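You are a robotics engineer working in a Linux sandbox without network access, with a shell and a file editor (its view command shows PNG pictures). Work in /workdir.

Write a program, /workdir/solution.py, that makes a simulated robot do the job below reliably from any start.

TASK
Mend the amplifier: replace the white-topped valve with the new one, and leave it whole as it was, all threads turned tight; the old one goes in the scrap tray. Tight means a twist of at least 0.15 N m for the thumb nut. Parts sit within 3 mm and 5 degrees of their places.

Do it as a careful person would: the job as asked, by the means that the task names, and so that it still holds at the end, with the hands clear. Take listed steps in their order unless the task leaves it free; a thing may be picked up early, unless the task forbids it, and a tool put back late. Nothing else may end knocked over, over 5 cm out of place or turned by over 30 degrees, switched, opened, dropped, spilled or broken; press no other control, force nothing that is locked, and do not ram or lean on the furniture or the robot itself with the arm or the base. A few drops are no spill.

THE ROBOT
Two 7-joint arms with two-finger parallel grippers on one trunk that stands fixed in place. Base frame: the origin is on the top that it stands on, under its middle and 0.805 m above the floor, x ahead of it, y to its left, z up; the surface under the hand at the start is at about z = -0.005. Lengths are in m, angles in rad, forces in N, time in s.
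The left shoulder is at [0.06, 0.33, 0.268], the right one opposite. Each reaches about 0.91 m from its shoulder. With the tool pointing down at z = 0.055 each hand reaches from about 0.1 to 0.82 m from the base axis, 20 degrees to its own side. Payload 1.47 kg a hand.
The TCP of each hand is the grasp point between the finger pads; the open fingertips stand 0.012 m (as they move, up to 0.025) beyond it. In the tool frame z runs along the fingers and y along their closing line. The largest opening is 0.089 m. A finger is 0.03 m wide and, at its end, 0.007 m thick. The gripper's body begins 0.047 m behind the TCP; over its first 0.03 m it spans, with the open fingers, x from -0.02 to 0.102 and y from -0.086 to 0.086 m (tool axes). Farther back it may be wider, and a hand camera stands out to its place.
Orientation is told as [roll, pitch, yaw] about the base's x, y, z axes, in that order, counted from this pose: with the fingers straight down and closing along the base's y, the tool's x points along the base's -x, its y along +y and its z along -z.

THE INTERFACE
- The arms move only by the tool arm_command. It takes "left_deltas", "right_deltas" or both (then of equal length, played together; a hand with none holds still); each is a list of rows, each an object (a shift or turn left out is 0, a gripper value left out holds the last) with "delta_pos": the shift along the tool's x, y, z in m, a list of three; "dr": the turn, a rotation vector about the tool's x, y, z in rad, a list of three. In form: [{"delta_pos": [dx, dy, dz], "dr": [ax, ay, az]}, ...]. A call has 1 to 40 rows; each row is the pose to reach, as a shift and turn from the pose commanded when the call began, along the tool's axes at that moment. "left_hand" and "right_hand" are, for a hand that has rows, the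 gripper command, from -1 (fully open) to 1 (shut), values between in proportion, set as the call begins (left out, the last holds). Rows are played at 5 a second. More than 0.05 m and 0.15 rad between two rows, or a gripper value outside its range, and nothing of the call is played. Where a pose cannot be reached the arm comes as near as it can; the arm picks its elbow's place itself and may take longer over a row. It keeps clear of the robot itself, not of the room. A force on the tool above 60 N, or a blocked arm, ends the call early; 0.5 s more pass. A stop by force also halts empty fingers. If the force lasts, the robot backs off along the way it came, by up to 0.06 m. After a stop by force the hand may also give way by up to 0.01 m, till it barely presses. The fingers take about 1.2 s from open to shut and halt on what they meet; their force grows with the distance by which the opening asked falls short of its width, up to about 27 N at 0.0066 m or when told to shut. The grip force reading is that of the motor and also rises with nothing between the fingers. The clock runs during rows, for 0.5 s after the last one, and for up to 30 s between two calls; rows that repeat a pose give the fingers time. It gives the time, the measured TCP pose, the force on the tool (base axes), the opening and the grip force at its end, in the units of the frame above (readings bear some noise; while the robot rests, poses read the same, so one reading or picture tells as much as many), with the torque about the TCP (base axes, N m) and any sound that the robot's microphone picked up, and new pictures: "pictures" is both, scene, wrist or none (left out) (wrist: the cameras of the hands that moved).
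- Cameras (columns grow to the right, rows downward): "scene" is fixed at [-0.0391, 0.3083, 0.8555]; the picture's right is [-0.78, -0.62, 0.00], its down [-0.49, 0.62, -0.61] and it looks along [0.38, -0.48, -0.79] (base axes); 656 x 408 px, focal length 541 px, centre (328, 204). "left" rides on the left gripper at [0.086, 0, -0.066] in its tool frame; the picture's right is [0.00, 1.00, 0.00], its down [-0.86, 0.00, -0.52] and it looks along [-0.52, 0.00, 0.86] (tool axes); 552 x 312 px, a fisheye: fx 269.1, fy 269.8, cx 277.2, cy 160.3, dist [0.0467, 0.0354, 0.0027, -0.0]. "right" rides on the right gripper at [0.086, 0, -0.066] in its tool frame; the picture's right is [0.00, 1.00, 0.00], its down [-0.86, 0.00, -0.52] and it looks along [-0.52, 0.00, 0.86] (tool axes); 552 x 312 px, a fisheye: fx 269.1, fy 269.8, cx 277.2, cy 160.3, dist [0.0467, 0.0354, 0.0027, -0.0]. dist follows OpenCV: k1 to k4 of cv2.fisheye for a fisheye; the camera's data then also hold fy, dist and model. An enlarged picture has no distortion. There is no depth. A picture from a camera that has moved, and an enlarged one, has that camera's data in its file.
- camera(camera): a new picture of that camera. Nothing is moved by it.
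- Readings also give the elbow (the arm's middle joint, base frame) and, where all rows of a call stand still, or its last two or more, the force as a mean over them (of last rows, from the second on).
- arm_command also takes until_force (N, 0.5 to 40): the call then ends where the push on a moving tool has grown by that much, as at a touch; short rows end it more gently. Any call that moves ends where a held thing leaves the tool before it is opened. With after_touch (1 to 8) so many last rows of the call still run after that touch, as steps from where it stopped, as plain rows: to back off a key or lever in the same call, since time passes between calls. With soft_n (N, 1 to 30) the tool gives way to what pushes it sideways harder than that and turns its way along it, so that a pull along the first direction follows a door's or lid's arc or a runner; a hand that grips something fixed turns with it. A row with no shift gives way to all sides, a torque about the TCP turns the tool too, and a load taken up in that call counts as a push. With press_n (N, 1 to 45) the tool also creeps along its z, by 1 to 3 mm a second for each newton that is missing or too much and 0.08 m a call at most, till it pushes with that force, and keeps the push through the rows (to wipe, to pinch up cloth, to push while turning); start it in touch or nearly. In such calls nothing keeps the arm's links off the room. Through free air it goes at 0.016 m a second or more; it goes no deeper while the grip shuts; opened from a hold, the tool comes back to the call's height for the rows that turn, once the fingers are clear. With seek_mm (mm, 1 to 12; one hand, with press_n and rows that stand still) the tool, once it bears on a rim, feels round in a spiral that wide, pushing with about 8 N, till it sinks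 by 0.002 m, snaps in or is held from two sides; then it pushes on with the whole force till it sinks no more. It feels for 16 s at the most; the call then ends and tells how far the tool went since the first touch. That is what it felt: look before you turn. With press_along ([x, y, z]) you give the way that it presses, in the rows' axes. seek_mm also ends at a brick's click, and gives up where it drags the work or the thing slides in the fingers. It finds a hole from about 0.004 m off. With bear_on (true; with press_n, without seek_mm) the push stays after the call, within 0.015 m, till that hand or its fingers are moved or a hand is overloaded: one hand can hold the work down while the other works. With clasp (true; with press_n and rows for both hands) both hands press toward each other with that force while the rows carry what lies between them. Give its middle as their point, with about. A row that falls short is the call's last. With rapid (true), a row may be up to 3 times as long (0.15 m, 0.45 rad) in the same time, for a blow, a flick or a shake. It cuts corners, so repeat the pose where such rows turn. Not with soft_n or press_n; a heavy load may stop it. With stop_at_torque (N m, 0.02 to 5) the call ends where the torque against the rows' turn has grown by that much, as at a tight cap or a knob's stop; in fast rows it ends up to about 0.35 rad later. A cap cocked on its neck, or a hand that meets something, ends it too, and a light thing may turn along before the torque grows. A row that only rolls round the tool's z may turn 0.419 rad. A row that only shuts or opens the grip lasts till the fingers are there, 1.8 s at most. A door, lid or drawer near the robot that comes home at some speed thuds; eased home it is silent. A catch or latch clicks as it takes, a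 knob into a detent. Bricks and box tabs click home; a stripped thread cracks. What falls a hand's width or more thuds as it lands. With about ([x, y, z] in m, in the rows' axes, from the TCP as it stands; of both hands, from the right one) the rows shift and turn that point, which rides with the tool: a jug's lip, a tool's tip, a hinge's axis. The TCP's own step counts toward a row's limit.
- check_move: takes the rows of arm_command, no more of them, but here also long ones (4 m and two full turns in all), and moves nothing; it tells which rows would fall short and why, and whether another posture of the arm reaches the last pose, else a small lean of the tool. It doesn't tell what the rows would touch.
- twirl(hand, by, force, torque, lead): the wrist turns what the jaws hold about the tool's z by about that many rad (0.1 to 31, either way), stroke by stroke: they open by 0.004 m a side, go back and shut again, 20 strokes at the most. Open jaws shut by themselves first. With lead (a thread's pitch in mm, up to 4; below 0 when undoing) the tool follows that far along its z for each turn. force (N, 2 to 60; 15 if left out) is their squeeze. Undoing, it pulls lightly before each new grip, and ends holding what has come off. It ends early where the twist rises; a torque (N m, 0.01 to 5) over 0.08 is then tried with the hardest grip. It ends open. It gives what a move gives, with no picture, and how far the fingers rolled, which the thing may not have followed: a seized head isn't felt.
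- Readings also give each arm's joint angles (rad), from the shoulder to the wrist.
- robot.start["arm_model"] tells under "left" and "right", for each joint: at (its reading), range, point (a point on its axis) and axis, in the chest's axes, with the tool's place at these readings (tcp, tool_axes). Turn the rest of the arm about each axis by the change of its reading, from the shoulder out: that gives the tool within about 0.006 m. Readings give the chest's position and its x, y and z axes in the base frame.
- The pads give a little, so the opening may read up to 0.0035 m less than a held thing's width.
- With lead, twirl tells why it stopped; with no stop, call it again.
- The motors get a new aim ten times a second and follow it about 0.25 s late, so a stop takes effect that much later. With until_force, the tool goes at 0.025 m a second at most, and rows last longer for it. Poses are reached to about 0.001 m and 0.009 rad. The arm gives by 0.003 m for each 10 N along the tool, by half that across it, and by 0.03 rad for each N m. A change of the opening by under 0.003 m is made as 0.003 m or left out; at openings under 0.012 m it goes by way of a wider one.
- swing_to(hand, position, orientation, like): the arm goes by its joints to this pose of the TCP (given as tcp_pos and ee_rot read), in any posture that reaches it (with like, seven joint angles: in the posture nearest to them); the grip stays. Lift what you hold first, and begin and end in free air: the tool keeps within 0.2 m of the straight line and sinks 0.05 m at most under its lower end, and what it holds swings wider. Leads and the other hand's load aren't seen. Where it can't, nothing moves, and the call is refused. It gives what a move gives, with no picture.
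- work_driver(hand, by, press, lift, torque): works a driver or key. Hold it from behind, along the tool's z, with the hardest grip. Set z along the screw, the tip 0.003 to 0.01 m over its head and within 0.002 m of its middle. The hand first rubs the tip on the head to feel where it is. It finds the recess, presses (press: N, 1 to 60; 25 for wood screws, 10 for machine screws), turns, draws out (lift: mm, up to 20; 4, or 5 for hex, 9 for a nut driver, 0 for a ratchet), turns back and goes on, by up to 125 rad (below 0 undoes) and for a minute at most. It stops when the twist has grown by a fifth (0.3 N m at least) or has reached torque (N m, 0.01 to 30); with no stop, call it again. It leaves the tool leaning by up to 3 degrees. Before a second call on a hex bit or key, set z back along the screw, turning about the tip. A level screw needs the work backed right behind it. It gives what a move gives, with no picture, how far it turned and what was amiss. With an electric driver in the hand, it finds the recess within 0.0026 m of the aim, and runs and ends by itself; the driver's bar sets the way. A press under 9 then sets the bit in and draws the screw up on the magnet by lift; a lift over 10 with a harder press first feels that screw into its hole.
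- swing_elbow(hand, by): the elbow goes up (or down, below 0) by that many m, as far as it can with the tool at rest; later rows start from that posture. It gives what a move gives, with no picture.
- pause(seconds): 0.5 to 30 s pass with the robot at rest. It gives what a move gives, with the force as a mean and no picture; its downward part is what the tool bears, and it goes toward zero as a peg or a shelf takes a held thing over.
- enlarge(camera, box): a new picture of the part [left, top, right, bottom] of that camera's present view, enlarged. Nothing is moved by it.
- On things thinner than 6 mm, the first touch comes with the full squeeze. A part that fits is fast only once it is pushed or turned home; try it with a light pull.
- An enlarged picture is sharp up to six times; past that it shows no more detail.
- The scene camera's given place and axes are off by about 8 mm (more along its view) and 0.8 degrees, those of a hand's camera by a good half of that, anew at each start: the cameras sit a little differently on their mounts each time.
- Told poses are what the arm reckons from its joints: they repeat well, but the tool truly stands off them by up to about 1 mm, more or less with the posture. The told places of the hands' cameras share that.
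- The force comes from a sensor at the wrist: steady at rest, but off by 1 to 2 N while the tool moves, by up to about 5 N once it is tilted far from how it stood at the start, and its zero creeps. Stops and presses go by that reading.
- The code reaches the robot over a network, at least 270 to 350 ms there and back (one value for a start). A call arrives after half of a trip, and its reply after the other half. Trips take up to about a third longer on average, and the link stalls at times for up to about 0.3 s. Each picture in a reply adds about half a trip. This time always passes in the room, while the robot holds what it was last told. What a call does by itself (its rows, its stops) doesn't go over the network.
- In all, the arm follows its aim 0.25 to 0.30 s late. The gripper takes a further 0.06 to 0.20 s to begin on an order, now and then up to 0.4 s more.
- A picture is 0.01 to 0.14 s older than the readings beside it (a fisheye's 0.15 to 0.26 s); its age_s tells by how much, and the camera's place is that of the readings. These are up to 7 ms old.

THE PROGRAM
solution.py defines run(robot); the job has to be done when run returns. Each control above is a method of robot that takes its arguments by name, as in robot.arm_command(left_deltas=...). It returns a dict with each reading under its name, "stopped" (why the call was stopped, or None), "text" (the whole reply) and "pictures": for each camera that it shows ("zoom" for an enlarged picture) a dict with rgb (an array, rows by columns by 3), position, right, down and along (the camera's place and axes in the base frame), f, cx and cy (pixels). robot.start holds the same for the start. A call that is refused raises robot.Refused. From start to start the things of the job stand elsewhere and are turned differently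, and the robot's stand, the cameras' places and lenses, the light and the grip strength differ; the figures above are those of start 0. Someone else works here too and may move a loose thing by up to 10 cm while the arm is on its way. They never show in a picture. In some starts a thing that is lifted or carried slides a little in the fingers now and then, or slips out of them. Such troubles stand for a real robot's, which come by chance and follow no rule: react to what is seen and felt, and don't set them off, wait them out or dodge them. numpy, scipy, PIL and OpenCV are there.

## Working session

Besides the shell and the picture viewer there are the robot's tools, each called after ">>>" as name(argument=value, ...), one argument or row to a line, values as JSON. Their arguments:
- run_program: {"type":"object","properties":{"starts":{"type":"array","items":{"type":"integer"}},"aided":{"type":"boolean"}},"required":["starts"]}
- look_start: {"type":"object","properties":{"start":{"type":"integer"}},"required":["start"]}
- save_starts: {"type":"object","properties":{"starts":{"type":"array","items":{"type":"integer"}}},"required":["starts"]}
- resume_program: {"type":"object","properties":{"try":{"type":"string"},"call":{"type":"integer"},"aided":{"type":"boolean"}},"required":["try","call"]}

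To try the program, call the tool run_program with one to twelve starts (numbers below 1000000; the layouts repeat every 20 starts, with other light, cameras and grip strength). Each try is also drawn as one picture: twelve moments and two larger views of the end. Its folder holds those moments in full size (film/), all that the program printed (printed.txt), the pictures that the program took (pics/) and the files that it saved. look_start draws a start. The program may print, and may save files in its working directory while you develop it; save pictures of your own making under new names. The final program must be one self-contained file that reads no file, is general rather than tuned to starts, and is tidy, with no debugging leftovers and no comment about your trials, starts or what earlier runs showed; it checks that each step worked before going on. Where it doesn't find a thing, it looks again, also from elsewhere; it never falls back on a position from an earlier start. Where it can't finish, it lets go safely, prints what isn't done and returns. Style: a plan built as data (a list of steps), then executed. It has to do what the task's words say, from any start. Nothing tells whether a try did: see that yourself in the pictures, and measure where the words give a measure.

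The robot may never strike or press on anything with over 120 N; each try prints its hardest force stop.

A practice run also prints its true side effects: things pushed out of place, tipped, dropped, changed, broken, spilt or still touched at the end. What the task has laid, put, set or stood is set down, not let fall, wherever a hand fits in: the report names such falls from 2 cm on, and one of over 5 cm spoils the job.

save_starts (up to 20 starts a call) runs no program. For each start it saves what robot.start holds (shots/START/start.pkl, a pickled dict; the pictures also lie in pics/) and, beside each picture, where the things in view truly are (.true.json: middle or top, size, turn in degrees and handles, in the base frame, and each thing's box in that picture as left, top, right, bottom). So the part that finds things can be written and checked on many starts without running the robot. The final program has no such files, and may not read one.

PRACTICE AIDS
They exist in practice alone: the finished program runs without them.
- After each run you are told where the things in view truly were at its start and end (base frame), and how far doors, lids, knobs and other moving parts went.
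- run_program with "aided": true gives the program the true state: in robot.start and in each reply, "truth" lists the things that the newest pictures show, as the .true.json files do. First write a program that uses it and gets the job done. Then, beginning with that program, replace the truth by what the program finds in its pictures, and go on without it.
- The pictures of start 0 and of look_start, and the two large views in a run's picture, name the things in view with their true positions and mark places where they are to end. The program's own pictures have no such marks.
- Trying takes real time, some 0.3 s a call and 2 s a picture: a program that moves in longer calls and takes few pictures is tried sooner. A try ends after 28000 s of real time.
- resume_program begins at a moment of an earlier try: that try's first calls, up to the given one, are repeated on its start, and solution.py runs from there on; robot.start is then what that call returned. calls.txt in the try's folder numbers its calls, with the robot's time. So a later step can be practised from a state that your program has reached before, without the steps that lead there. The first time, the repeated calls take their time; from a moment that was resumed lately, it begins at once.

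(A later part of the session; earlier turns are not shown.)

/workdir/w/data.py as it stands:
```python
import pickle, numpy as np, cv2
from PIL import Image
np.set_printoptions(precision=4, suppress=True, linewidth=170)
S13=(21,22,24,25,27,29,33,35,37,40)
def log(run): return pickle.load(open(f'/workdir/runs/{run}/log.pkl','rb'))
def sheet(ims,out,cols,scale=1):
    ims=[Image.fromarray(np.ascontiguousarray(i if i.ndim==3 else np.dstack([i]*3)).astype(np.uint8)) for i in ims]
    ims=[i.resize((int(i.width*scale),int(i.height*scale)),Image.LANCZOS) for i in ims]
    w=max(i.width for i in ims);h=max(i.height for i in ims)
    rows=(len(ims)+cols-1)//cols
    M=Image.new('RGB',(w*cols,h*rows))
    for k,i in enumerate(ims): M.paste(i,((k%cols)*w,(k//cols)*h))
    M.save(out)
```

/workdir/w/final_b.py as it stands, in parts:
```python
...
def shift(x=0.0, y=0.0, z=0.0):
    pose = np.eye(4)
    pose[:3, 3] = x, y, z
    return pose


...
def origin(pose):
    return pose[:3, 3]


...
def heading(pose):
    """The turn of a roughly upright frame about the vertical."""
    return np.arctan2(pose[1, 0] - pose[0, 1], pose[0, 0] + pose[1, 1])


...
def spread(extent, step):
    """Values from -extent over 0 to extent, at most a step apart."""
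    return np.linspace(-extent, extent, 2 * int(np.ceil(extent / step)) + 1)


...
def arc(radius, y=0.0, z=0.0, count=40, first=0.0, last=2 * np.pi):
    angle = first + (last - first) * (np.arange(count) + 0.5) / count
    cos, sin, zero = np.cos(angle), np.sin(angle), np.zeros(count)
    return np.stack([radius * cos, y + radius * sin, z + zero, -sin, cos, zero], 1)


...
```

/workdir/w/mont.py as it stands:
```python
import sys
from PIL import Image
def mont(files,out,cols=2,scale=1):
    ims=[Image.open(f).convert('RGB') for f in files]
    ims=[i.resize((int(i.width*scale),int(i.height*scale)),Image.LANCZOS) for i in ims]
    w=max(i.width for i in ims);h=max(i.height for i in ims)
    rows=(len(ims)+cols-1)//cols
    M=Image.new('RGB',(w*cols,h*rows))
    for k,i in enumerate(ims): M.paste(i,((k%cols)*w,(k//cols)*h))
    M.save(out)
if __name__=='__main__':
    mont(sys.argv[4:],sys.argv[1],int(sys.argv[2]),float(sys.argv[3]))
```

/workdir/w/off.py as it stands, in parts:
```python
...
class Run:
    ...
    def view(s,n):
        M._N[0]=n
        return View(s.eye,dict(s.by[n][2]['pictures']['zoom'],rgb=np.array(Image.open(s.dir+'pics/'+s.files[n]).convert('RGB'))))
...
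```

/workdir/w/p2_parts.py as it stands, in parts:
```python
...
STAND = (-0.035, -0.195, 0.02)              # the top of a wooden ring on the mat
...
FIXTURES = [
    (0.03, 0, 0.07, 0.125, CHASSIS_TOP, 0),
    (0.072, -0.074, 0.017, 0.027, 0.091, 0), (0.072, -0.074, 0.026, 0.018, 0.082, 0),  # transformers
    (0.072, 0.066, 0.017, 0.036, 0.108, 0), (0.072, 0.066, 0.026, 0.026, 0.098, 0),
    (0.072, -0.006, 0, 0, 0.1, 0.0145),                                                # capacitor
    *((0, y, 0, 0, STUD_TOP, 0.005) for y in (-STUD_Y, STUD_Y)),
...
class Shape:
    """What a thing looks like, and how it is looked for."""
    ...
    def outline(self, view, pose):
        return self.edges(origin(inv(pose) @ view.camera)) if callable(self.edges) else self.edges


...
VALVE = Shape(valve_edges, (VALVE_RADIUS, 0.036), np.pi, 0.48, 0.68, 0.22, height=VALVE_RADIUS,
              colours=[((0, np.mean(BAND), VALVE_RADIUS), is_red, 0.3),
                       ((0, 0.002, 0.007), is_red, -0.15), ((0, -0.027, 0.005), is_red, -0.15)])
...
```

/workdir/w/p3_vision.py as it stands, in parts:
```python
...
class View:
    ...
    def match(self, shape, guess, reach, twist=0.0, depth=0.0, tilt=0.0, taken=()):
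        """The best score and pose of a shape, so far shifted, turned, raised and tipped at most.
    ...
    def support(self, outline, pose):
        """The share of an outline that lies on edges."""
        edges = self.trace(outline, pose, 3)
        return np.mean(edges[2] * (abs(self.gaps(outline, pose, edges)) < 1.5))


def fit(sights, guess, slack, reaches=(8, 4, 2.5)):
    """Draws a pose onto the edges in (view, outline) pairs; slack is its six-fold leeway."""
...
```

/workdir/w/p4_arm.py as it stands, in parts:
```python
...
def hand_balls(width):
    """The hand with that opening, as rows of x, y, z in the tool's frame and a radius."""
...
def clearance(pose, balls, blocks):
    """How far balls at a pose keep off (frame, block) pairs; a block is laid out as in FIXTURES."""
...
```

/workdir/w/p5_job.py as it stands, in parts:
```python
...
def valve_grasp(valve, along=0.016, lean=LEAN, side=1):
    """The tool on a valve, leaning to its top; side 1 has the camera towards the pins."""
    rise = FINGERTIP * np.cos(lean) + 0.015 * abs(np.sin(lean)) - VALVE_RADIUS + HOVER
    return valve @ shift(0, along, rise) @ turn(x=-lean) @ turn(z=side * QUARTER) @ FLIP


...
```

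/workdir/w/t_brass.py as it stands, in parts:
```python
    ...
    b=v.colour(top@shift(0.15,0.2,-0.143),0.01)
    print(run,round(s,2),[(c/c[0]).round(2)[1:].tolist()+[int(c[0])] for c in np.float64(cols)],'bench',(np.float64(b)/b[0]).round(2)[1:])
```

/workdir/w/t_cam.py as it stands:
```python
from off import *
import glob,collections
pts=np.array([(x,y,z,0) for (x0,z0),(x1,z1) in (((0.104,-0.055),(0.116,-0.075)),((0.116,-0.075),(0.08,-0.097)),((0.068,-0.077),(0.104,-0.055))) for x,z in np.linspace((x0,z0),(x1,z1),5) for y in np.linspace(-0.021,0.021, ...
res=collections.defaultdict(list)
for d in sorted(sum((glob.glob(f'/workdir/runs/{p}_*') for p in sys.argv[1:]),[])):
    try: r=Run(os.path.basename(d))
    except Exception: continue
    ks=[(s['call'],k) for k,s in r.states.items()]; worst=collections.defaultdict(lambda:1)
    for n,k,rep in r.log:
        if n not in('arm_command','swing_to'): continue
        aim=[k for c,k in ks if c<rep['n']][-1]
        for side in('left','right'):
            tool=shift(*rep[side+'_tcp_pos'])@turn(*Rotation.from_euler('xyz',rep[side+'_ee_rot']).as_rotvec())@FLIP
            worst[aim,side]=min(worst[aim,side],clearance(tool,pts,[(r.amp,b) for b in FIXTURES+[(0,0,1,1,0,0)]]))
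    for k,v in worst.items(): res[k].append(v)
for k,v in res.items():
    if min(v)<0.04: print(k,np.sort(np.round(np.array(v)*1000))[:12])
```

>>> run_program(
  starts=[359,399,391,381,382,383,384,386,387,388],
  aided=true,
)

```text
start 359: the program ran to its end; ended at 1366 s after 624 calls; force stops 0; side effects: none; picture: runs/054_start359/film.png
truly, at the start (base frame, m): valve cage middle [0.294, 0.05, 0.088], turned -86.0 degrees; new valve middle [0.233, -0.035, 0.01], turned -25.0 degrees; thumb nut middle [0.288, 0.131, 0.141], turned -111.0 degrees; thumb nut middle [0.3, -0.032, 0.141], turned 57.0 degrees; white-topped valve middle [0.294, 0.05, 0.078], turned -86.0 degrees; scrap tray top [0.323, -0.21, 0.003], turned -67.0 degrees; fret file middle [0.549, 0.044, 0.478], turned -85.0 degrees; guitar slide middle [0.55, 0.19, 0.5], turned -86.0 degrees; guitar slide middle [0.546, 0.247, 0.5], turned -84.0 degrees; guitar slide middle [0.539, 0.309, 0.5], turned -83.0 degrees; guitar slide middle [0.605, 0.252, 0.5], turned -86.0 degrees; rosewood fingerboard blank middle [0.631, 0.012, 0.476], turned -85.0 degrees; amplifier leaflet middle [0.569, -0.057, 0.134], turned -87.0 degrees; amplifier middle [0.323, 0.052, 0.072], turned -86.0 degrees; scrap tray middle [0.323, -0.21, 0.012], turned -67.0 degrees; bench tuner switch middle [0.48, 0.339, 0.035], turned to -0.0 degrees (shut 0.0, open 50.0)
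truly, at the end (base frame, m): valve cage middle [0.294, 0.049, 0.088], turned -86.0 degrees; new valve middle [0.294, 0.049, 0.078], turned -146.0 degrees; thumb nut middle [0.288, 0.131, 0.14], turned 176.0 degrees; thumb nut middle [0.3, -0.033, 0.14], turned -136.0 degrees; white-topped valve middle [0.319, -0.211, 0.013], turned -27.0 degrees; scrap tray top [0.323, -0.21, 0.003], turned -67.0 degrees; guitar slide middle [0.546, 0.247, 0.5], turned -84.0 degrees; guitar slide middle [0.539, 0.309, 0.5], turned -83.0 degrees; guitar slide middle [0.55, 0.19, 0.5], turned -86.0 degrees; fret file middle [0.549, 0.044, 0.478], turned -85.0 degrees; guitar slide middle [0.605, 0.252, 0.5], turned -86.0 degrees; amplifier middle [0.324, 0.051, 0.072], turned -86.0 degrees; bench tuner switch middle [0.48, 0.339, 0.035], turned to -0.0 degrees (shut 0.0, open 50.0); amplifier board middle [0.28, 0.038, 0.005], turned -86.0 degrees; rosewood fingerboard blank middle [0.631, 0.012, 0.476], turned -85.0 degrees; felt polishing block middle [0.261, -0.394, 0.008], turned -86.0 degrees
truly, parts that move: bench tuner switch turns from 0 (shut) to 50 (open) degrees: -0 at the start, -0 to -0 on the way, -0 at the end; battery tester test button slides from 0 (shut) to 4 (open) mm: -0 at the start, -0 to -0 on the way, -0 at the end; height gauge switch turns from 0 (shut) to 50 (open) degrees: -0 at the start, -0 to -0 on the way, -0 at the end; height gauge slider slides from 0 (shut) to 58 (open) mm: 0 at the start, 0 to 0 on the way, 0 at the end
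The amplifier is mended and the old valve is in the scrap tray.
calls 624 clock 1365.6 wall 1916 cpu 80

start 399: the program ran to its end; ended at 1351 s after 625 calls; force stops 0; side effects: none; picture: runs/054_start399/film.png
truly, at the start (base frame, m): valve cage middle [0.294, 0.05, 0.088], turned -86.0 degrees; new valve middle [0.233, -0.035, 0.01], turned -25.0 degrees; thumb nut middle [0.288, 0.131, 0.141], turned -111.0 degrees; thumb nut middle [0.3, -0.032, 0.141], turned 57.0 degrees; scrap tray top [0.323, -0.21, 0.003], turned -67.0 degrees; fret file middle [0.549, 0.044, 0.478], turned -85.0 degrees; guitar slide middle [0.61, 0.194, 0.5], turned -87.0 degrees; guitar slide middle [0.537, 0.368, 0.5], turned -87.0 degrees; punch stand middle [0.651, -0.299, 0.496], turned 99.0 degrees; guitar slide middle [0.531, 0.428, 0.5], turned -87.0 degrees; guitar slide middle [0.59, 0.433, 0.5], turned -86.0 degrees; amplifier leaflet middle [0.569, -0.057, 0.134], turned -87.0 degrees; scrap tray middle [0.323, -0.21, 0.012], turned -67.0 degrees; amplifier middle [0.323, 0.052, 0.072], turned -86.0 degrees
truly, at the end (base frame, m): valve cage middle [0.293, 0.049, 0.088], turned -86.0 degrees; new valve middle [0.292, 0.049, 0.079], turned -146.0 degrees; thumb nut middle [0.287, 0.132, 0.14], turned 170.0 degrees; thumb nut middle [0.299, -0.032, 0.14], turned -119.0 degrees; white-topped valve middle [0.32, -0.211, 0.013], turned -27.0 degrees; scrap tray top [0.323, -0.21, 0.003], turned -67.0 degrees; guitar slide middle [0.537, 0.368, 0.5], turned -87.0 degrees; guitar slide middle [0.531, 0.428, 0.5], turned -87.0 degrees; guitar slide middle [0.59, 0.433, 0.5], turned -86.0 degrees; amplifier middle [0.323, 0.052, 0.072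], turned -86.0 degrees; bench tuner switch middle [0.48, 0.339, 0.035], turned to -0.0 degrees (shut 0.0, open 50.0); amplifier board middle [0.279, 0.039, 0.005], turned -86.0 degrees; felt polishing block middle [0.261, -0.394, 0.008], turned -86.0 degrees; battery tester test button middle [0.492, 0.487, 0.032], slid to -0.0 (shut 0.0, open 0.004)
truly, parts that move: bench tuner switch turns from 0 (shut) to 50 (open) degrees: -0 at the start, -0 to -0 on the way, -0 at the end; battery tester test button slides from 0 (shut) to 4 (open) mm: -0 at the start, -0 to -0 on the way, -0 at the end; height gauge switch turns from 0 (shut) to 50 (open) degrees: -0 at the start, -0 to -0 on the way, -0 at the end; height gauge slider slides from 0 (shut) to 58 (open) mm: 0 at the start, 0 to 0 on the way, 0 at the end
The amplifier is mended and the old valve is in the scrap tray.
calls 625 clock 1351.2 wall 1873 cpu 79

start 391: the program ran to its end; ended at 1293 s after 602 calls; force stops 0; side effects: none; picture: runs/054_start391/film.png
truly, at the start (base frame, m): valve cage middle [0.298, 0.076, 0.09], turned -86.0 degrees; new valve middle [0.181, -0.097, 0.012], turned 10.0 degrees; thumb nut middle [0.292, 0.158, 0.143], turned -52.0 degrees; thumb nut middle [0.305, -0.006, 0.144], turned 60.0 degrees; scrap tray top [0.294, -0.208, 0.006], turned 165.0 degrees; amplifier middle [0.328, 0.078, 0.074], turned -86.0 degrees; amplifier leaflet middle [0.564, -0.04, 0.136], turned -91.0 degrees; scrap tray middle [0.294, -0.208, 0.014], turned 165.0 degrees; amplifier board middle [0.284, 0.065, 0.007], turned -86.0 degrees; bench tuner switch middle [0.484, 0.366, 0.037], turned to -0.0 degrees (shut 0.0, open 50.0); open wax tin middle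 [0.427, -0.355, 0.003], turned -86.0 degrees; felt polishing block middle [0.268, -0.368, 0.011], turned -86.0 degrees
truly, at the end (base frame, m): valve cage middle [0.299, 0.076, 0.09], turned -85.0 degrees; new valve middle [0.298, 0.076, 0.081], turned -146.0 degrees; thumb nut middle [0.292, 0.158, 0.142], turned -28.0 degrees; thumb nut middle [0.305, -0.005, 0.142], turned -132.0 degrees; white-topped valve middle [0.298, -0.205, 0.016], turned 145.0 degrees; scrap tray top [0.294, -0.208, 0.006], turned 165.0 degrees; amplifier middle [0.328, 0.079, 0.074], turned -85.0 degrees; bench tuner switch middle [0.484, 0.366, 0.037], turned to -0.0 degrees (shut 0.0, open 50.0); amplifier board middle [0.284, 0.065, 0.007], turned -86.0 degrees; felt polishing block middle [0.268, -0.368, 0.011], turned -86.0 degrees
truly, parts that move: bench tuner switch turns from 0 (shut) to 50 (open) degrees: -0 at the start, -0 to -0 on the way, -0 at the end; battery tester test button slides from 0 (shut) to 4 (open) mm: -0 at the start, -0 to -0 on the way, -0 at the end; height gauge switch turns from 0 (shut) to 50 (open) degrees: -0 at the start, -0 to -0 on the way, -0 at the end; height gauge slider slides from 0 (shut) to 58 (open) mm: 0 at the start, 0 to 0 on the way, 0 at the end; strings drawer slides from 0 (shut) to 336 (open) mm: 0 at the start, 0 to 0 on the way, 0 at the end
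The amplifier is mended and the old valve is in the scrap tray.
calls 602 clock 1292.5 wall 1809 cpu 74

start 381: the program ran to its end; ended at 1542 s after 695 calls; force stops 0; side effects: none; picture: runs/054_start381/film.png
truly, at the start (base frame, m): valve cage middle [0.335, 0.024, 0.093], turned -96.0 degrees; new valve middle [0.298, -0.14, 0.015], turned 52.0 degrees; thumb nut middle [0.344, 0.105, 0.145], turned -96.0 degrees; thumb nut middle [0.326, -0.058, 0.145], turned -96.0 degrees; scrap tray top [0.316, -0.281, 0.008], turned -96.0 degrees; amplifier leaflet middle [0.55, -0.135, 0.139], turned -103.0 degrees; amplifier middle [0.365, 0.02, 0.077], turned -96.0 degrees; scrap tray middle [0.316, -0.281, 0.017], turned -96.0 degrees; amplifier board middle [0.319, 0.016, 0.01], turned -96.0 degrees; open wax tin middle [0.38, -0.424, 0.005], turned -96.0 degrees; bench tuner switch middle [0.572, 0.274, 0.04], turned to -0.0 degrees (shut 0.0, open 50.0); felt polishing block middle [0.221, -0.406, 0.013], turned -96.0 degrees; polishing cloth middle [0.548, -0.43, -0.001], its own corners [[0.498, -0.365, -0.004], [0.495, -0.372, -0.002], [0.499, -0.372, 0.0], [0.507, -0.368, 0.0]], 28% lying open
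truly, at the end (base frame, m): valve cage middle [0.335, 0.024, 0.093], turned -96.0 degrees; new valve middle [0.335, 0.024, 0.084], turned 173.0 degrees; thumb nut middle [0.344, 0.106, 0.145], turned 72.0 degrees; thumb nut middle [0.326, -0.057, 0.145], turned -150.0 degrees; white-topped valve middle [0.309, -0.281, 0.019], turned -18.0 degrees; scrap tray top [0.316, -0.281, 0.008], turned -96.0 degrees; amplifier middle [0.365, 0.021, 0.077], turned -96.0 degrees; felt polishing block middle [0.221, -0.406, 0.013], turned -96.0 degrees; bench tuner switch middle [0.572, 0.274, 0.04], turned to -0.0 degrees (shut 0.0, open 50.0); amplifier board middle [0.319, 0.016, 0.01], turned -96.0 degrees; open wax tin middle [0.38, -0.424, 0.005], turned -96.0 degrees
truly, parts that move: bench tuner switch turns from 0 (shut) to 50 (open) degrees: -0 at the start, -0 to -0 on the way, -0 at the end; battery tester test button slides from 0 (shut) to 4 (open) mm: -0 at the start, -0 to -0 on the way, -0 at the end; height gauge switch turns from 0 (shut) to 50 (open) degrees: -0 at the start, -0 to -0 on the way, -0 at the end; height gauge slider slides from 0 (shut) to 58 (open) mm: 0 at the start, 0 to 0 on the way, 0 at the end; strings drawer slides from 0 (shut) to 336 (open) mm: 0 at the start, 0 to 0 on the way, 0 at the end
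Setback while trying to lay the new valve ready: the fingers met something
Setback while trying to lay the new valve ready: the fingers met something
Setback while trying to lay the new valve ready: the fingers met something
The amplifier is mended and the old valve is in the scrap tray.
calls 695 clock 1542.0 wall 2089 cpu 93

start 382: the program ran to its end; ended at 1399 s after 637 calls; force stops 0; side effects: none; picture: runs/054_start382/film.png
truly, at the start (base frame, m): valve cage middle [0.299, 0.121, 0.092], turned -92.0 degrees; preamp valve middle [0.301, 0.165, 0.076], turned -92.0 degrees; mains valve middle [0.298, 0.078, 0.08], turned -92.0 degrees; new valve middle [0.318, -0.04, 0.014], turned 82.0 degrees; thumb nut middle [0.302, 0.203, 0.144], turned -92.0 degrees; thumb nut middle [0.297, 0.04, 0.145], turned 117.0 degrees; white-topped valve middle [0.299, 0.121, 0.083], turned -92.0 degrees; scrap tray top [0.234, -0.164, 0.008], turned -94.0 degrees; punch stand middle [0.635, -0.226, 0.501], turned 88.0 degrees; amplifier leaflet middle [0.528, 0.008, 0.138], turned -96.0 degrees; amplifier middle [0.329, 0.121, 0.076], turned -92.0 degrees
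truly, at the end (base frame, m): valve cage middle [0.299, 0.122, 0.092], turned -92.0 degrees; new valve middle [0.299, 0.122, 0.083], turned -153.0 degrees; thumb nut middle [0.301, 0.204, 0.144], turned 119.0 degrees; thumb nut middle [0.297, 0.04, 0.144], turned 132.0 degrees; white-topped valve middle [0.235, -0.161, 0.018], turned 166.0 degrees; scrap tray top [0.234, -0.164, 0.008], turned -94.0 degrees; amplifier middle [0.329, 0.121, 0.076], turned -92.0 degrees; amplifier board middle [0.284, 0.112, 0.009], turned -92.0 degrees; bench tuner switch middle [0.514, 0.391, 0.039], turned to -0.0 degrees (shut 0.0, open 50.0); amplifier leaflet middle [0.528, 0.008, 0.138], turned -96.0 degrees
truly, parts that move: bench tuner switch turns from 0 (shut) to 50 (open) degrees: -0 at the start, -0 to -0 on the way, -0 at the end; battery tester test button slides from 0 (shut) to 4 (open) mm: -0 at the start, -0 to -0 on the way, -0 at the end; cloths drawer slides from 0 (shut) to 336 (open) mm: 34.8 at the start, 34.8 to 34.8 on the way, 34.8 at the end; height gauge switch turns from 0 (shut) to 50 (open) degrees: -0 at the start, -0 to -0 on the way, -0 at the end; height gauge slider slides from 0 (shut) to 58 (open) mm: 0 at the start, 0 to 0 on the way, 0 at the end; strings drawer slides from 0 (shut) to 336 (open) mm: 0 at the start, 0 to 0 on the way, 0 at the end
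Setback while trying to set the left nut on: what was held slipped out
The amplifier is mended and the old valve is in the scrap tray.
calls 637 clock 1398.9 wall 1938 cpu 81

start 383: the program ran to its end; ended at 1313 s after 609 calls; force stops 0; side effects: none; picture: runs/054_start383/film.png
truly, at the start (base frame, m): valve cage middle [0.357, 0.126, 0.09], turned -93.0 degrees; new valve middle [0.215, -0.069, 0.012], turned -8.0 degrees; thumb nut middle [0.362, 0.208, 0.143], turned 1.0 degrees; thumb nut middle [0.353, 0.044, 0.144], turned 177.0 degrees; scrap tray top [0.356, -0.18, 0.006], turned -93.0 degrees; punch stand middle [0.67, -0.231, 0.499], turned 83.0 degrees; amplifier leaflet middle [0.597, -0.001, 0.136], turned -100.0 degrees; amplifier middle [0.387, 0.124, 0.074], turned -93.0 degrees; scrap tray middle [0.356, -0.18, 0.014], turned -93.0 degrees; amplifier board middle [0.342, 0.116, 0.007], turned -93.0 degrees; open wax tin middle [0.428, -0.319, 0.003], turned -93.0 degrees; polishing cloth middle [0.596, -0.315, -0.003], its own corners [[0.542, -0.253, -0.006], [0.54, -0.26, -0.005], [0.544, -0.261, -0.003], [0.552, -0.256, -0.002]], 28% lying open
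truly, at the end (base frame, m): valve cage middle [0.358, 0.125, 0.09], turned -93.0 degrees; new valve middle [0.357, 0.126, 0.081], turned -154.0 degrees; thumb nut middle [0.362, 0.208, 0.142], turned 5.0 degrees; thumb nut middle [0.353, 0.044, 0.142], turned -71.0 degrees; white-topped valve middle [0.36, -0.177, 0.016], turned 167.0 degrees; scrap tray top [0.357, -0.18, 0.006], turned -93.0 degrees; amplifier middle [0.387, 0.124, 0.074], turned -93.0 degrees; amplifier board middle [0.342, 0.116, 0.007], turned -93.0 degrees; bench tuner switch middle [0.579, 0.389, 0.037], turned to -0.0 degrees (shut 0.0, open 50.0)
truly, parts that move: bench tuner switch turns from 0 (shut) to 50 (open) degrees: -0 at the start, -0 to -0 on the way, -0 at the end; battery tester test button slides from 0 (shut) to 4 (open) mm: -0 at the start, -0 to -0 on the way, -0 at the end; cloths drawer slides from 0 (shut) to 336 (open) mm: 56.5 at the start, 56.5 to 56.5 on the way, 56.5 at the end; height gauge switch turns from 0 (shut) to 50 (open) degrees: -0 at the start, -0 to -0 on the way, -0 at the end; height gauge slider slides from 0 (shut) to 58 (open) mm: 0 at the start, 0 to 0 on the way, 0 at the end; strings drawer slides from 0 (shut) to 336 (open) mm: 57.7 at the start, 57.7 to 57.7 on the way, 57.7 at the end
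The amplifier is mended and the old valve is in the scrap tray.
calls 609 clock 1312.8 wall 1825 cpu 76

start 384: the program ran to its end; ended at 1428 s after 663 calls; force stops 0; side effects: none; picture: runs/054_start384/film.png
truly, at the start (base frame, m): valve cage middle [0.329, 0.145, 0.091], turned -96.0 degrees; new valve middle [0.211, 0.003, 0.013], turned 55.0 degrees; thumb nut middle [0.337, 0.227, 0.144], turned -72.0 degrees; thumb nut middle [0.32, 0.064, 0.143], turned 22.0 degrees; scrap tray top [0.311, -0.159, 0.006], turned -96.0 degrees; fret rubber middle [0.534, -0.209, 0.486], turned -98.0 degrees; punch stand middle [0.61, -0.196, 0.499], turned 89.0 degrees; fret file middle [0.567, 0.052, 0.481], turned -89.0 degrees; amplifier middle [0.358, 0.142, 0.075], turned -96.0 degrees; amplifier leaflet middle [0.58, -0.001, 0.137], turned -95.0 degrees; amplifier board middle [0.313, 0.137, 0.008], turned -96.0 degrees; scrap tray middle [0.311, -0.159, 0.015], turned -96.0 degrees; open wax tin middle [0.376, -0.302, 0.003], turned -96.0 degrees
truly, at the end (base frame, m): valve cage middle [0.329, 0.146, 0.091], turned -96.0 degrees; new valve middle [0.33, 0.146, 0.082], turned 173.0 degrees; thumb nut middle [0.338, 0.227, 0.143], turned -93.0 degrees; thumb nut middle [0.32, 0.064, 0.143], turned 1.0 degrees; white-topped valve middle [0.314, -0.155, 0.017], turned 164.0 degrees; scrap tray top [0.311, -0.159, 0.006], turned -96.0 degrees; fret file middle [0.567, 0.052, 0.481], turned -89.0 degrees; amplifier middle [0.359, 0.142, 0.075], turned -96.0 degrees; amplifier board middle [0.313, 0.137, 0.008], turned -96.0 degrees; bench tuner switch middle [0.564, 0.397, 0.038], turned to -0.0 degrees (shut 0.0, open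 50.0)
truly, parts that move: bench tuner switch turns from 0 (shut) to 50 (open) degrees: -0 at the start, -0 to -0 on the way, -0 at the end; battery tester test button slides from 0 (shut) to 4 (open) mm: -0 at the start, -0 to -0 on the way, -0 at the end; height gauge switch turns from 0 (shut) to 50 (open) degrees: -0 at the start, -0 to -0 on the way, -0 at the end; height gauge slider slides from 0 (shut) to 58 (open) mm: 0 at the start, 0 to 0 on the way, 0 at the end; strings drawer slides from 0 (shut) to 336 (open) mm: 0 at the start, 0 to 0 on the way, 0 at the end
Setback while trying to undo the right nut: what was held slipped out
Setback while trying to undo the right nut: what was held slipped out
Setback while trying to set the right nut on: what was held slipped out
The amplifier is mended and the old valve is in the scrap tray.
calls 663 clock 1427.4 wall 1957 cpu 77

start 386: the program ran to its end; ended at 1324 s after 600 calls; force stops 0; side effects: none; picture: runs/054_start386/film.png
truly, at the start (base frame, m): valve cage middle [0.315, 0.054, 0.092], turned -87.0 degrees; preamp valve middle [0.312, 0.098, 0.076], turned -87.0 degrees; mains valve middle [0.317, 0.01, 0.08], turned -87.0 degrees; new valve middle [0.264, -0.206, 0.014], turned 72.0 degrees; thumb nut middle [0.31, 0.136, 0.146], turned -147.0 degrees; thumb nut middle [0.319, -0.028, 0.145], turned -109.0 degrees; white-topped valve middle [0.315, 0.054, 0.083], turned -87.0 degrees; scrap tray top [0.368, -0.199, 0.008], turned -47.0 degrees; fret rubber middle [0.568, -0.255, 0.487], turned -75.0 degrees; guitar slide middle [0.564, 0.368, 0.505], turned -88.0 degrees; punch stand middle [0.66, -0.302, 0.501], turned 81.0 degrees; bushing drift middle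 [0.669, -0.243, 0.548], turned 81.0 degrees; guitar slide middle [0.559, 0.428, 0.505], turned -88.0 degrees; scrap tray middle [0.368, -0.199, 0.016], turned -47.0 degrees; amplifier middle [0.345, 0.056, 0.076], turned -87.0 degrees; guitar slide middle [0.619, 0.432, 0.505], turned -87.0 degrees
truly, at the end (base frame, m): valve cage middle [0.315, 0.055, 0.092], turned -87.0 degrees; preamp valve middle [0.312, 0.099, 0.076], turned -87.0 degrees; mains valve middle [0.317, 0.011, 0.08], turned -87.0 degrees; new valve middle [0.314, 0.055, 0.083], turned -149.0 degrees; thumb nut middle [0.31, 0.136, 0.144], turned -26.0 degrees; thumb nut middle [0.319, -0.027, 0.144], turned -51.0 degrees; white-topped valve middle [0.364, -0.198, 0.018], turned 154.0 degrees; scrap tray top [0.369, -0.199, 0.008], turned -47.0 degrees; guitar slide middle [0.564, 0.368, 0.505], turned -88.0 degrees; guitar slide middle [0.559, 0.428, 0.505], turned -88.0 degrees; amplifier middle [0.345, 0.056, 0.076], turned -87.0 degrees; bench tuner switch middle [0.507, 0.34, 0.039], turned to -0.0 degrees (shut 0.0, open 50.0); guitar slide middle [0.619, 0.432, 0.505], turned -87.0 degrees; amplifier board middle [0.301, 0.044, 0.009], turned -87.0 degrees; felt polishing block middle [0.273, -0.389, 0.013], turned -87.0 degrees
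truly, parts that move: bench tuner switch turns from 0 (shut) to 50 (open) degrees: -0 at the start, -0 to -0 on the way, -0 at the end; battery tester test button slides from 0 (shut) to 4 (open) mm: -0 at the start, -0 to -0 on the way, -0 at the end; height gauge switch turns from 0 (shut) to 50 (open) degrees: -0 at the start, -0 to -0 on the way, -0 at the end; height gauge slider slides from 0 (shut) to 58 (open) mm: 0 at the start, 0 to 0 on the way, 0 at the end
Setback while trying to put the old valve in the scrap tray: the old valve is not where it was
The amplifier is mended and the old valve is in the scrap tray.
calls 600 clock 1324.1 wall 1850 cpu 79

start 387: the program ran to its end; ended at 1349 s after 596 calls; force stops 0; side effects: none; picture: runs/054_start387/film.png
truly, at the start (base frame, m): valve cage middle [0.323, 0.1, 0.093], turned -85.0 degrees; preamp valve middle [0.319, 0.144, 0.077], turned -85.0 degrees; new valve middle [0.379, -0.086, 0.015], turned 50.0 degrees; thumb nut middle [0.316, 0.182, 0.146], turned 163.0 degrees; thumb nut middle [0.33, 0.018, 0.147], turned -146.0 degrees; white-topped valve middle [0.323, 0.1, 0.084], turned -85.0 degrees; scrap tray top [0.214, -0.071, 0.009], turned 164.0 degrees; fret rubber middle [0.591, -0.203, 0.491], turned -89.0 degrees; fret file middle [0.594, 0.039, 0.483], turned -92.0 degrees; guitar slide middle [0.637, 0.249, 0.506], turned -86.0 degrees; punch stand middle [0.673, -0.197, 0.502], turned 101.0 degrees; guitar slide middle [0.555, 0.482, 0.506], turned -86.0 degrees; amplifier middle [0.353, 0.103, 0.077], turned -85.0 degrees; rosewood fingerboard blank middle [0.669, 0.079, 0.482], turned 91.0 degrees; bench tuner switch middle [0.505, 0.392,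 0.04], turned to -0.0 degrees (shut 0.0, open 50.0); amplifier board middle [0.309, 0.089, 0.01], turned -85.0 degrees
truly, at the end (base frame, m): valve cage middle [0.323, 0.1, 0.093], turned -85.0 degrees; preamp valve middle [0.319, 0.144, 0.077], turned -85.0 degrees; new valve middle [0.323, 0.1, 0.084], turned -176.0 degrees; thumb nut middle [0.316, 0.182, 0.145], turned 74.0 degrees; thumb nut middle [0.33, 0.018, 0.145], turned -28.0 degrees; white-topped valve middle [0.209, -0.069, 0.019], turned -37.0 degrees; scrap tray top [0.214, -0.071, 0.009], turned 164.0 degrees; guitar slide middle [0.572, 0.301, 0.506], turned -83.0 degrees; guitar slide middle [0.577, 0.244, 0.506], turned -86.0 degrees; guitar slide middle [0.564, 0.363, 0.506], turned -82.0 degrees; guitar slide middle [0.561, 0.422, 0.506], turned -86.0 degrees; amplifier middle [0.353, 0.102, 0.077], turned -85.0 degrees; fret file middle [0.594, 0.039, 0.483], turned -92.0 degrees; guitar slide middle [0.631, 0.306, 0.506], turned -85.0 degrees; guitar slide middle [0.637, 0.249, 0.506], turned -86.0 degrees; guitar slide middle [0.555, 0.482, 0.506], turned -86.0 degrees
truly, parts that move: bench tuner switch turns from 0 (shut) to 50 (open) degrees: -0 at the start, -0 to -0 on the way, -0 at the end; battery tester test button slides from 0 (shut) to 4 (open) mm: -0 at the start, -0 to -0 on the way, -0 at the end; height gauge switch turns from 0 (shut) to 50 (open) degrees: -0 at the start, -0 to -0 on the way, -0 at the end; height gauge slider slides from 0 (shut) to 58 (open) mm: 0 at the start, 0 to 0 on the way, 0 at the end
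The amplifier is mended and the old valve is in the scrap tray.
calls 596 clock 1348.5 wall 1877 cpu 79

start 388: the program ran to its end; ended at 1526 s after 695 calls; force stops 0; side effects: none; picture: runs/054_start388/film.png
truly, at the start (base frame, m): valve cage middle [0.318, 0.103, 0.09], turned -83.0 degrees; preamp valve middle [0.313, 0.147, 0.074], turned -83.0 degrees; mains valve middle [0.323, 0.06, 0.078], turned -83.0 degrees; new valve middle [0.222, -0.003, 0.012], turned 47.0 degrees; thumb nut middle [0.308, 0.185, 0.143], turned -8.0 degrees; thumb nut middle [0.327, 0.022, 0.142], turned -83.0 degrees; white-topped valve middle [0.318, 0.103, 0.081], turned -83.0 degrees; scrap tray top [0.368, -0.198, 0.005], turned -83.0 degrees; fret rubber middle [0.604, -0.131, 0.487], turned -77.0 degrees; guitar slide middle [0.546, 0.432, 0.502], turned -85.0 degrees; punch stand middle [0.693, -0.21, 0.498], turned 101.0 degrees; scrap tray middle [0.368, -0.198, 0.014], turned -83.0 degrees; guitar slide middle [0.538, 0.492, 0.502], turned -84.0 degrees; pin punch middle [0.689, -0.19, 0.545], turned 101.0 degrees; amplifier leaflet middle [0.595, 0.04, 0.136], turned -80.0 degrees; centre punch middle [0.696, -0.229, 0.545], turned 101.0 degrees
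truly, at the end (base frame, m): valve cage middle [0.318, 0.104, 0.09], turned -84.0 degrees; new valve middle [0.318, 0.104, 0.081], turned -143.0 degrees; thumb nut middle [0.309, 0.185, 0.142], turned -34.0 degrees; thumb nut middle [0.328, 0.022, 0.142], turned 94.0 degrees; white-topped valve middle [0.364, -0.199, 0.016], turned -24.0 degrees; scrap tray top [0.369, -0.198, 0.005], turned -83.0 degrees; guitar slide middle [0.546, 0.432, 0.502], turned -85.0 degrees; amplifier middle [0.348, 0.107, 0.074], turned -83.0 degrees; guitar slide middle [0.538, 0.492, 0.502], turned -84.0 degrees; amplifier board middle [0.305, 0.092, 0.007], turned -83.0 degrees; bench tuner switch middle [0.491, 0.401, 0.037], turned to -0.0 degrees (shut 0.0, open 50.0); guitar slide middle [0.597, 0.5, 0.502], turned -83.0 degrees; amplifier leaflet middle [0.595, 0.04, 0.136], turned -80.0 degrees
truly, parts that move: bench tuner switch turns from 0 (shut) to 50 (open) degrees: -0 at the start, -0 to -0 on the way, -0 at the end; battery tester test button slides from 0 (shut) to 4 (open) mm: -0 at the start, -0 to -0 on the way, -0 at the end; height gauge switch turns from 0 (shut) to 50 (open) degrees: -0 at the start, -0 to -0 on the way, -0 at the end; height gauge slider slides from 0 (shut) to 58 (open) mm: 0 at the start, 0 to 0 on the way, 0 at the end
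Setback while trying to undo the left nut: what was held slipped out
Setback while trying to put the cage on: what was held slipped out
The amplifier is mended and the old valve is in the scrap tray.
calls 695 clock 1526.3 wall 2049 cpu 87
```

```bash
cd /workdir && awk '/===== lay the new/{p=1} /===== plug/{p=0} p' runs/054_start381/notes.txt | grep "chose\|SETBACK\|see (0.0105\|stopped" | cut -c1-200 | head -40; cd w; python3 t_cam.py 054 | head -30; for r in ../runs/054_*; do awk '/===== lay the new/{p=1} /===== plug/{p=0} p' $r/notes.txt | grep chose | awk '{printf "%s ", $4}'; echo $r; done
```

```text
[310 701.3] see (0.0105, 0.036) 0.8042 [ 4.5  -0.25 -0.81] [ 0. -0. 62.] [ 0.2998 -0.1408  0.0144]
[311 701.3] chose 0.0033 [ 0.5556 -1.0777  0.0297  0.4049 -0.      0.    ]
[315 715.9] see (0.0105, 0.036) 0.8411 [0.09 0.6  0.53] [0. 0. 0.] [ 0.3002 -0.1413  0.0149]
[318 721.8]    . l [ 0.3235 -0.1609  0.0488] e [-0.2 -0.9 14.6] [-0.  3.  2.] w 0.0348 F [ 0.8 -0.9 -0.9] T [ 0.08 -0.02 -0.01] q [ 1.6  0.6 -0.6  1.9  0.5  0.8  0.1] {'until_force': 5} ["stopped in r
[318 721.8] SETBACK lay the new valve ready the fingers met something
[336 754.4] see (0.0105, 0.036) 0.8957 [ 3.29  0.55 -0.07] [-0. -0. -3.] [ 0.2993 -0.1406  0.0151]
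[337 754.4] chose 0.0007 [ 0.5006 -1.1254  0.0334  0.4504  0.1562  0.1952]
[341 769.3] see (0.0105, 0.036) 0.8963 [-0.08  0.9   0.24] [ 0. -0.  3.] [ 0.3001 -0.1411  0.0154]
[344 774.8]    . l [ 0.2767 -0.1227  0.0627] e [ 0.1 -0.2 25.1] [4. 1. 2.] w 0.0279 F [-0.5 -0.6  0.5] T [ 0.1  -0.08 -0.06] q [ 1.7  0.6 -0.8  1.8  0.6  1.2  0. ] {'until_force': 5} ["stopped in row 
[344 774.8] SETBACK lay the new valve ready the fingers met something
[362 805.6] see (0.0105, 0.036) 0.8763 [ 3.94 -0.06 -0.34] [-0. -0. -3.] [ 0.2994 -0.1405  0.0149]
[363 805.6] chose -0.004 [ 0.5277 -1.1004  0.0302  0.4257  0.      0.    ]
[367 820.3] see (0.0105, 0.036) 0.8906 [0.17 1.05 0.59] [0. 0. 1.] [ 0.3001 -0.1413  0.0155]
[370 826.5]    . l [ 0.3002 -0.1415  0.0497] e [ 0.1 -0.2 14.9] [ 0. -3. -2.] w 0.0279 F [-0.2  0.7  1.1] T [ 0.1   0.01 -0.05] q [ 1.9  0.7 -0.9  2.   0.7  0.9 -0.1] {'until_force': 5} ["stopped in r
[370 826.5] SETBACK lay the new valve ready the fingers met something
[388 858.8] see (0.0105, 0.036) 0.9295 [ 3.17  0.73 -0.14] [  0.   0. -38.] [ 0.2993 -0.1404  0.0151]
[389 858.8] chose -0.0014 [ 0.5458 -1.0853  0.0346  0.4102 -0.3125 -0.3903]
[393 873.8] see (0.0105, 0.036) 0.9765 [ 0.03  1.23 -0.07] [0. 0. 0.] [ 0.3002 -0.1411  0.015 ]
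[397 881.5]    . l [ 0.3171 -0.1529  0.0381] e [ 1.3  0.7 11.6] [-2.  0.  4.] w 0.0275 F [ 3.1 -0.7 -1.1] T [ 0.06 -0.01  0.03] q [ 2.2  0.8 -1.   2.2  1.4  0.3 -0.5] {'until_force': 3} ["stopped in r
[401 886.4] chose 0.011 [ 0.3402 -0.2239  0.0347  1.6793  0.4967 -0.0575]
[405 901.8] see (0.0105, 0.036) 0.6029 [-0.62  0.45 -6.25] [-2.  0. -9.] [0.3873 0.2341 0.0398]
[407 908.3]    . l [0.3915 0.2522 0.0397] e [-1.  -1.5 13.8] [ 0.  3. -5.] w 0.0205 F [ 0.  -1.  -0.6] T [ 0.15  0.   -0.02] q [ 2.   1.  -1.4  2.5  0.8  0.9  1.4] {'until_force': 3} ["stopped in row 
('undo the left nut', 'left') [18. 72. 73. 74. 74. 74. 74. 74. 74. 74.]
('undo the right nut', 'left') [18. 41. 42. 42. 42. 42. 43. 43. 43. 43.]
('take the bar off', 'left') [24. 24. 33. 44. 49. 50. 50. 50. 50. 50.]
('put the old valve in the scrap tray', 'left') [11. 13. 13. 14. 14. 28. 80. 80. 80. 80.]
('lay the new valve ready', 'left') [11. 11. 12. 14. 20. 31. 45. 49. 58. 63.]
('put the bar on', 'left') [22. 23. 32. 44. 49. 49. 50. 50. 51. 52.]
('set the right nut on', 'left') [19. 38. 38. 38. 38. 38. 39. 39. 39. 39.]
('set the left nut on', 'left') [ 7.  9.  9. 10. 10. 10. 10. 10. 10. 36.]
0.0086 0.0075 0.0116 0.0097 ../runs/054_start359
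0.0033 0.0007 -0.004 -0.0014 0.011 ../runs/054_start381
0.0068 0.011 ../runs/054_start382
0.0119 0.011 ../runs/054_start383
0.0119 0.011 ../runs/054_start384
0.0118 0.011 ../runs/054_start386
0.012 0.011 ../runs/054_start387
0.0119 0.0101 ../runs/054_start388
0.012 0.0082 ../runs/054_start391
0.0086 0.0075 0.0116 0.0097 ../runs/054_start399
```

```bash
cd /workdir && for r in runs/0[2-5]*_start*[02468]1; do [ -f $r/notes.txt ] && awk '/===== lay the new/{p=1} /===== plug/{p=0} p' $r/notes.txt | grep "chose\|SETB" | head -3 | cut -c1-130 | sed "s|^|$(basename $r) |"; done | tail -24; ls runs/054_start381/ov_031* runs/054_start381/ov_03[469]*; python3 w/mont.py w/a.png 2 1 runs/054_start381/ov_0310* runs/054_start381/ov_0315* runs/054_start381/ov_0341* runs/054_start381/ov_0393*
```

```text
032_start201 [273 594.2] chose 0.0031 [ 0.5567 -1.0764  0.0333  0.4075 -0.155  -0.1961]
032_start201 [285 621.3] chose 0.0045 [ 0.3282 -0.1513  0.0333  1.6115  0.2485 -0.0276]
033_start221 [346 727.7] chose 0.0036 [ 0.5564 -1.0761  0.0335  0.404  -0.1557 -0.1956]
033_start221 [358 754.8] chose 0.0045 [ 0.3281 -0.1526  0.0332  1.6119  0.2484 -0.0278]
041_start321 [301 638.8] chose 0.0035 [ 0.5556 -1.0749  0.0293  0.4039 -0.     -0.    ]
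041_start321 [313 664.2] chose 0.0045 [ 0.328  -0.1493  0.0296  1.6081  0.     -0.    ]
041_start341 [296 637.4] chose 0.004 [ 0.5568 -1.0781  0.03    0.4058 -0.     -0.    ]
041_start341 [308 663.1] chose 0.0045 [ 0.3282 -0.1527  0.03    1.6085  0.      0.    ]
054_start381 [311 701.3] chose 0.0033 [ 0.5556 -1.0777  0.0297  0.4049 -0.      0.    ]
054_start381 [318 721.8] SETBACK lay the new valve ready the fingers met something
054_start381 [337 754.4] chose 0.0007 [ 0.5006 -1.1254  0.0334  0.4504  0.1562  0.1952]
runs/054_start381/ov_0310_048.jpg
runs/054_start381/ov_0315_049.jpg
runs/054_start381/ov_0341_055.jpg
runs/054_start381/ov_0362_060.jpg
runs/054_start381/ov_0367_061.jpg
runs/054_start381/ov_0393_067.jpg
```

View /workdir/w/a.png

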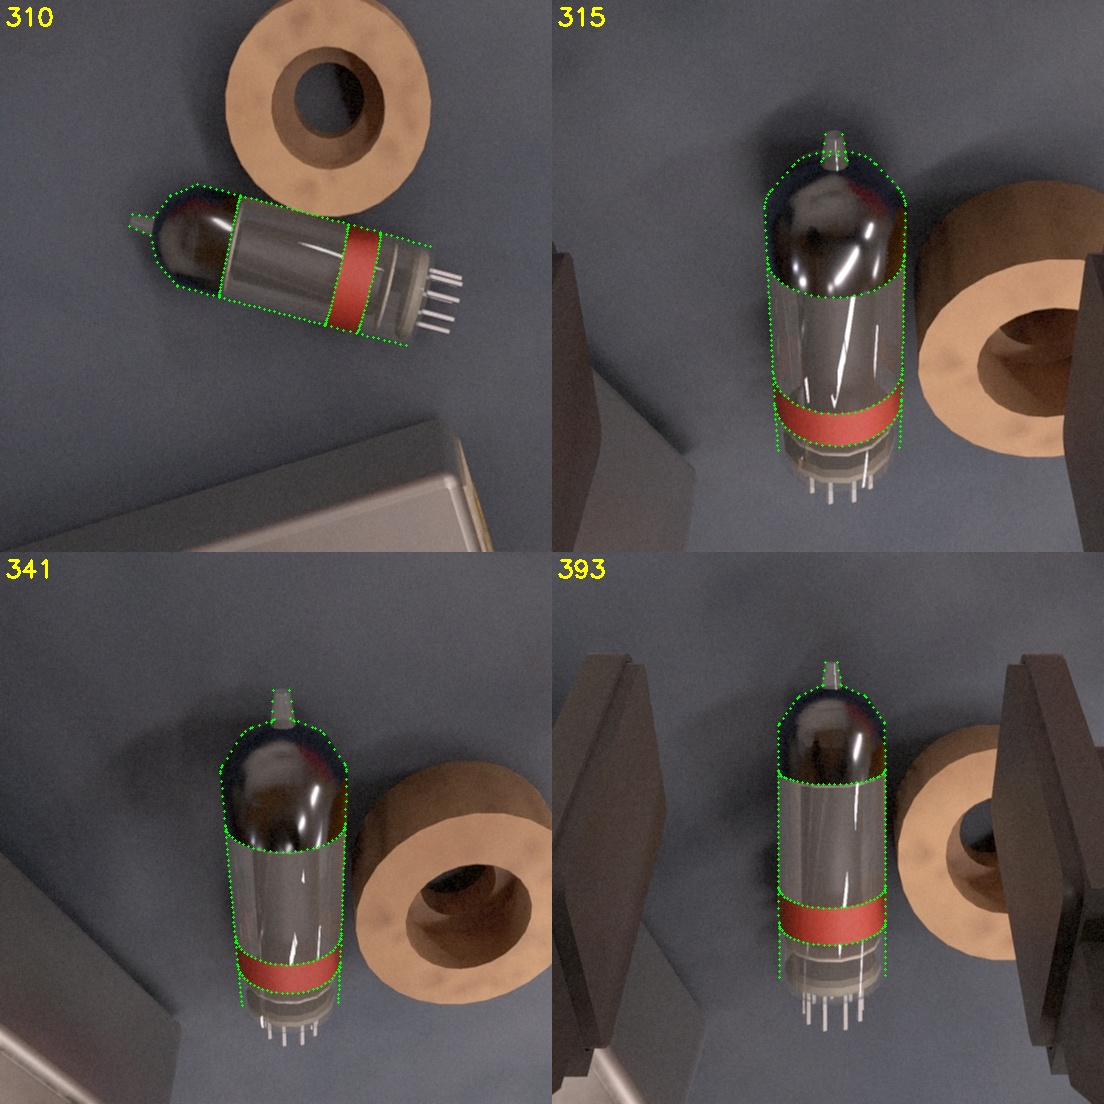

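```bash
cd /workdir/w && cat > t_ring.py <<'EOF'
from off import *
r=Run('054_start381'); v=r.view(315)
s,g=v.match(VALVE,shift(0.3002,-0.1413,0.0149),0.01,np.pi); o=VALVE.outline(v,g); g=fit([(v,o)],g,[.01,.01,0,0,0,.2]); print(origin(inv(r.amp)@g),heading(inv(r.amp)@g))
ring=Shape(np.vstack([arc(0.02,count=60),arc(0.011)]),(0.02,0.02),0,0,0)
for n in (310,341):
    v=r.view(n); q=fit([(v,ring.edges)],r.amp@shift(*STAND),[.01,.01,0.003,0,0,0],(16,8,4,2.5)); print('ring',origin(inv(r.amp)@q),v.support(ring.edges,q))
blocks=[(r.amp,b) for b in FIXTURES]
for lean in spread(0.75,0.25):
    print('lean',lean,[(int(a*1000),[round(1000*clearance(valve_grasp(g,a,lean,-1),hand_balls(o),blocks),1) for o in (0.028,0.035)]) for a in (0.02,0.025,0.03,0.035)])
EOF
python3 t_ring.py | sed 's/np.float64//g'
```

```text
[-0.0159 -0.1686  0.0102] -2.1301355969003484
ring [-0.0349 -0.1949  0.0199] 0.92
ring [-0.0347 -0.195   0.0203] 0.84
lean -0.75 [(20, [(-6.1), (-6.1)]), (25, [(-2.3), (-4.0)]), (30, [(1.7), (0.6)]), (35, [(2.9), (2.3)])]
lean -0.5 [(20, [(-3.6), (-5.4)]), (25, [(-2.9), (-3.5)]), (30, [(0.6), (-0.7)]), (35, [(4.9), (3.7)])]
lean -0.25 [(20, [(-5.9), (-8.2)]), (25, [(-2.3), (-4.0)]), (30, [(0.1), (-1.1)]), (35, [(4.0), (2.8)])]
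lean 0.0 [(20, [(-7.8), (-9.5)]), (25, [(-4.3), (-6.4)]), (30, [(-0.6), (-2.1)]), (35, [(3.2), (2.0)])]
lean 0.25 [(20, [(-7.9), (-10.6)]), (25, [(-5.1), (-7.7)]), (30, [(-1.7), (-4.0)]), (35, [(2.1), (0.3)])]
lean 0.5 [(20, [(-6.9), (-9.5)]), (25, [(-6.7), (-6.9)]), (30, [(-4.3), (-6.7)]), (35, [(-0.8), (-3.0)])]
lean 0.75 [(20, [(-12.0), (-12.0)]), (25, [(-16.2), (-16.2)]), (30, [(-20.5), (-20.5)]), (35, [(-24.7), (-24.7)])]
```

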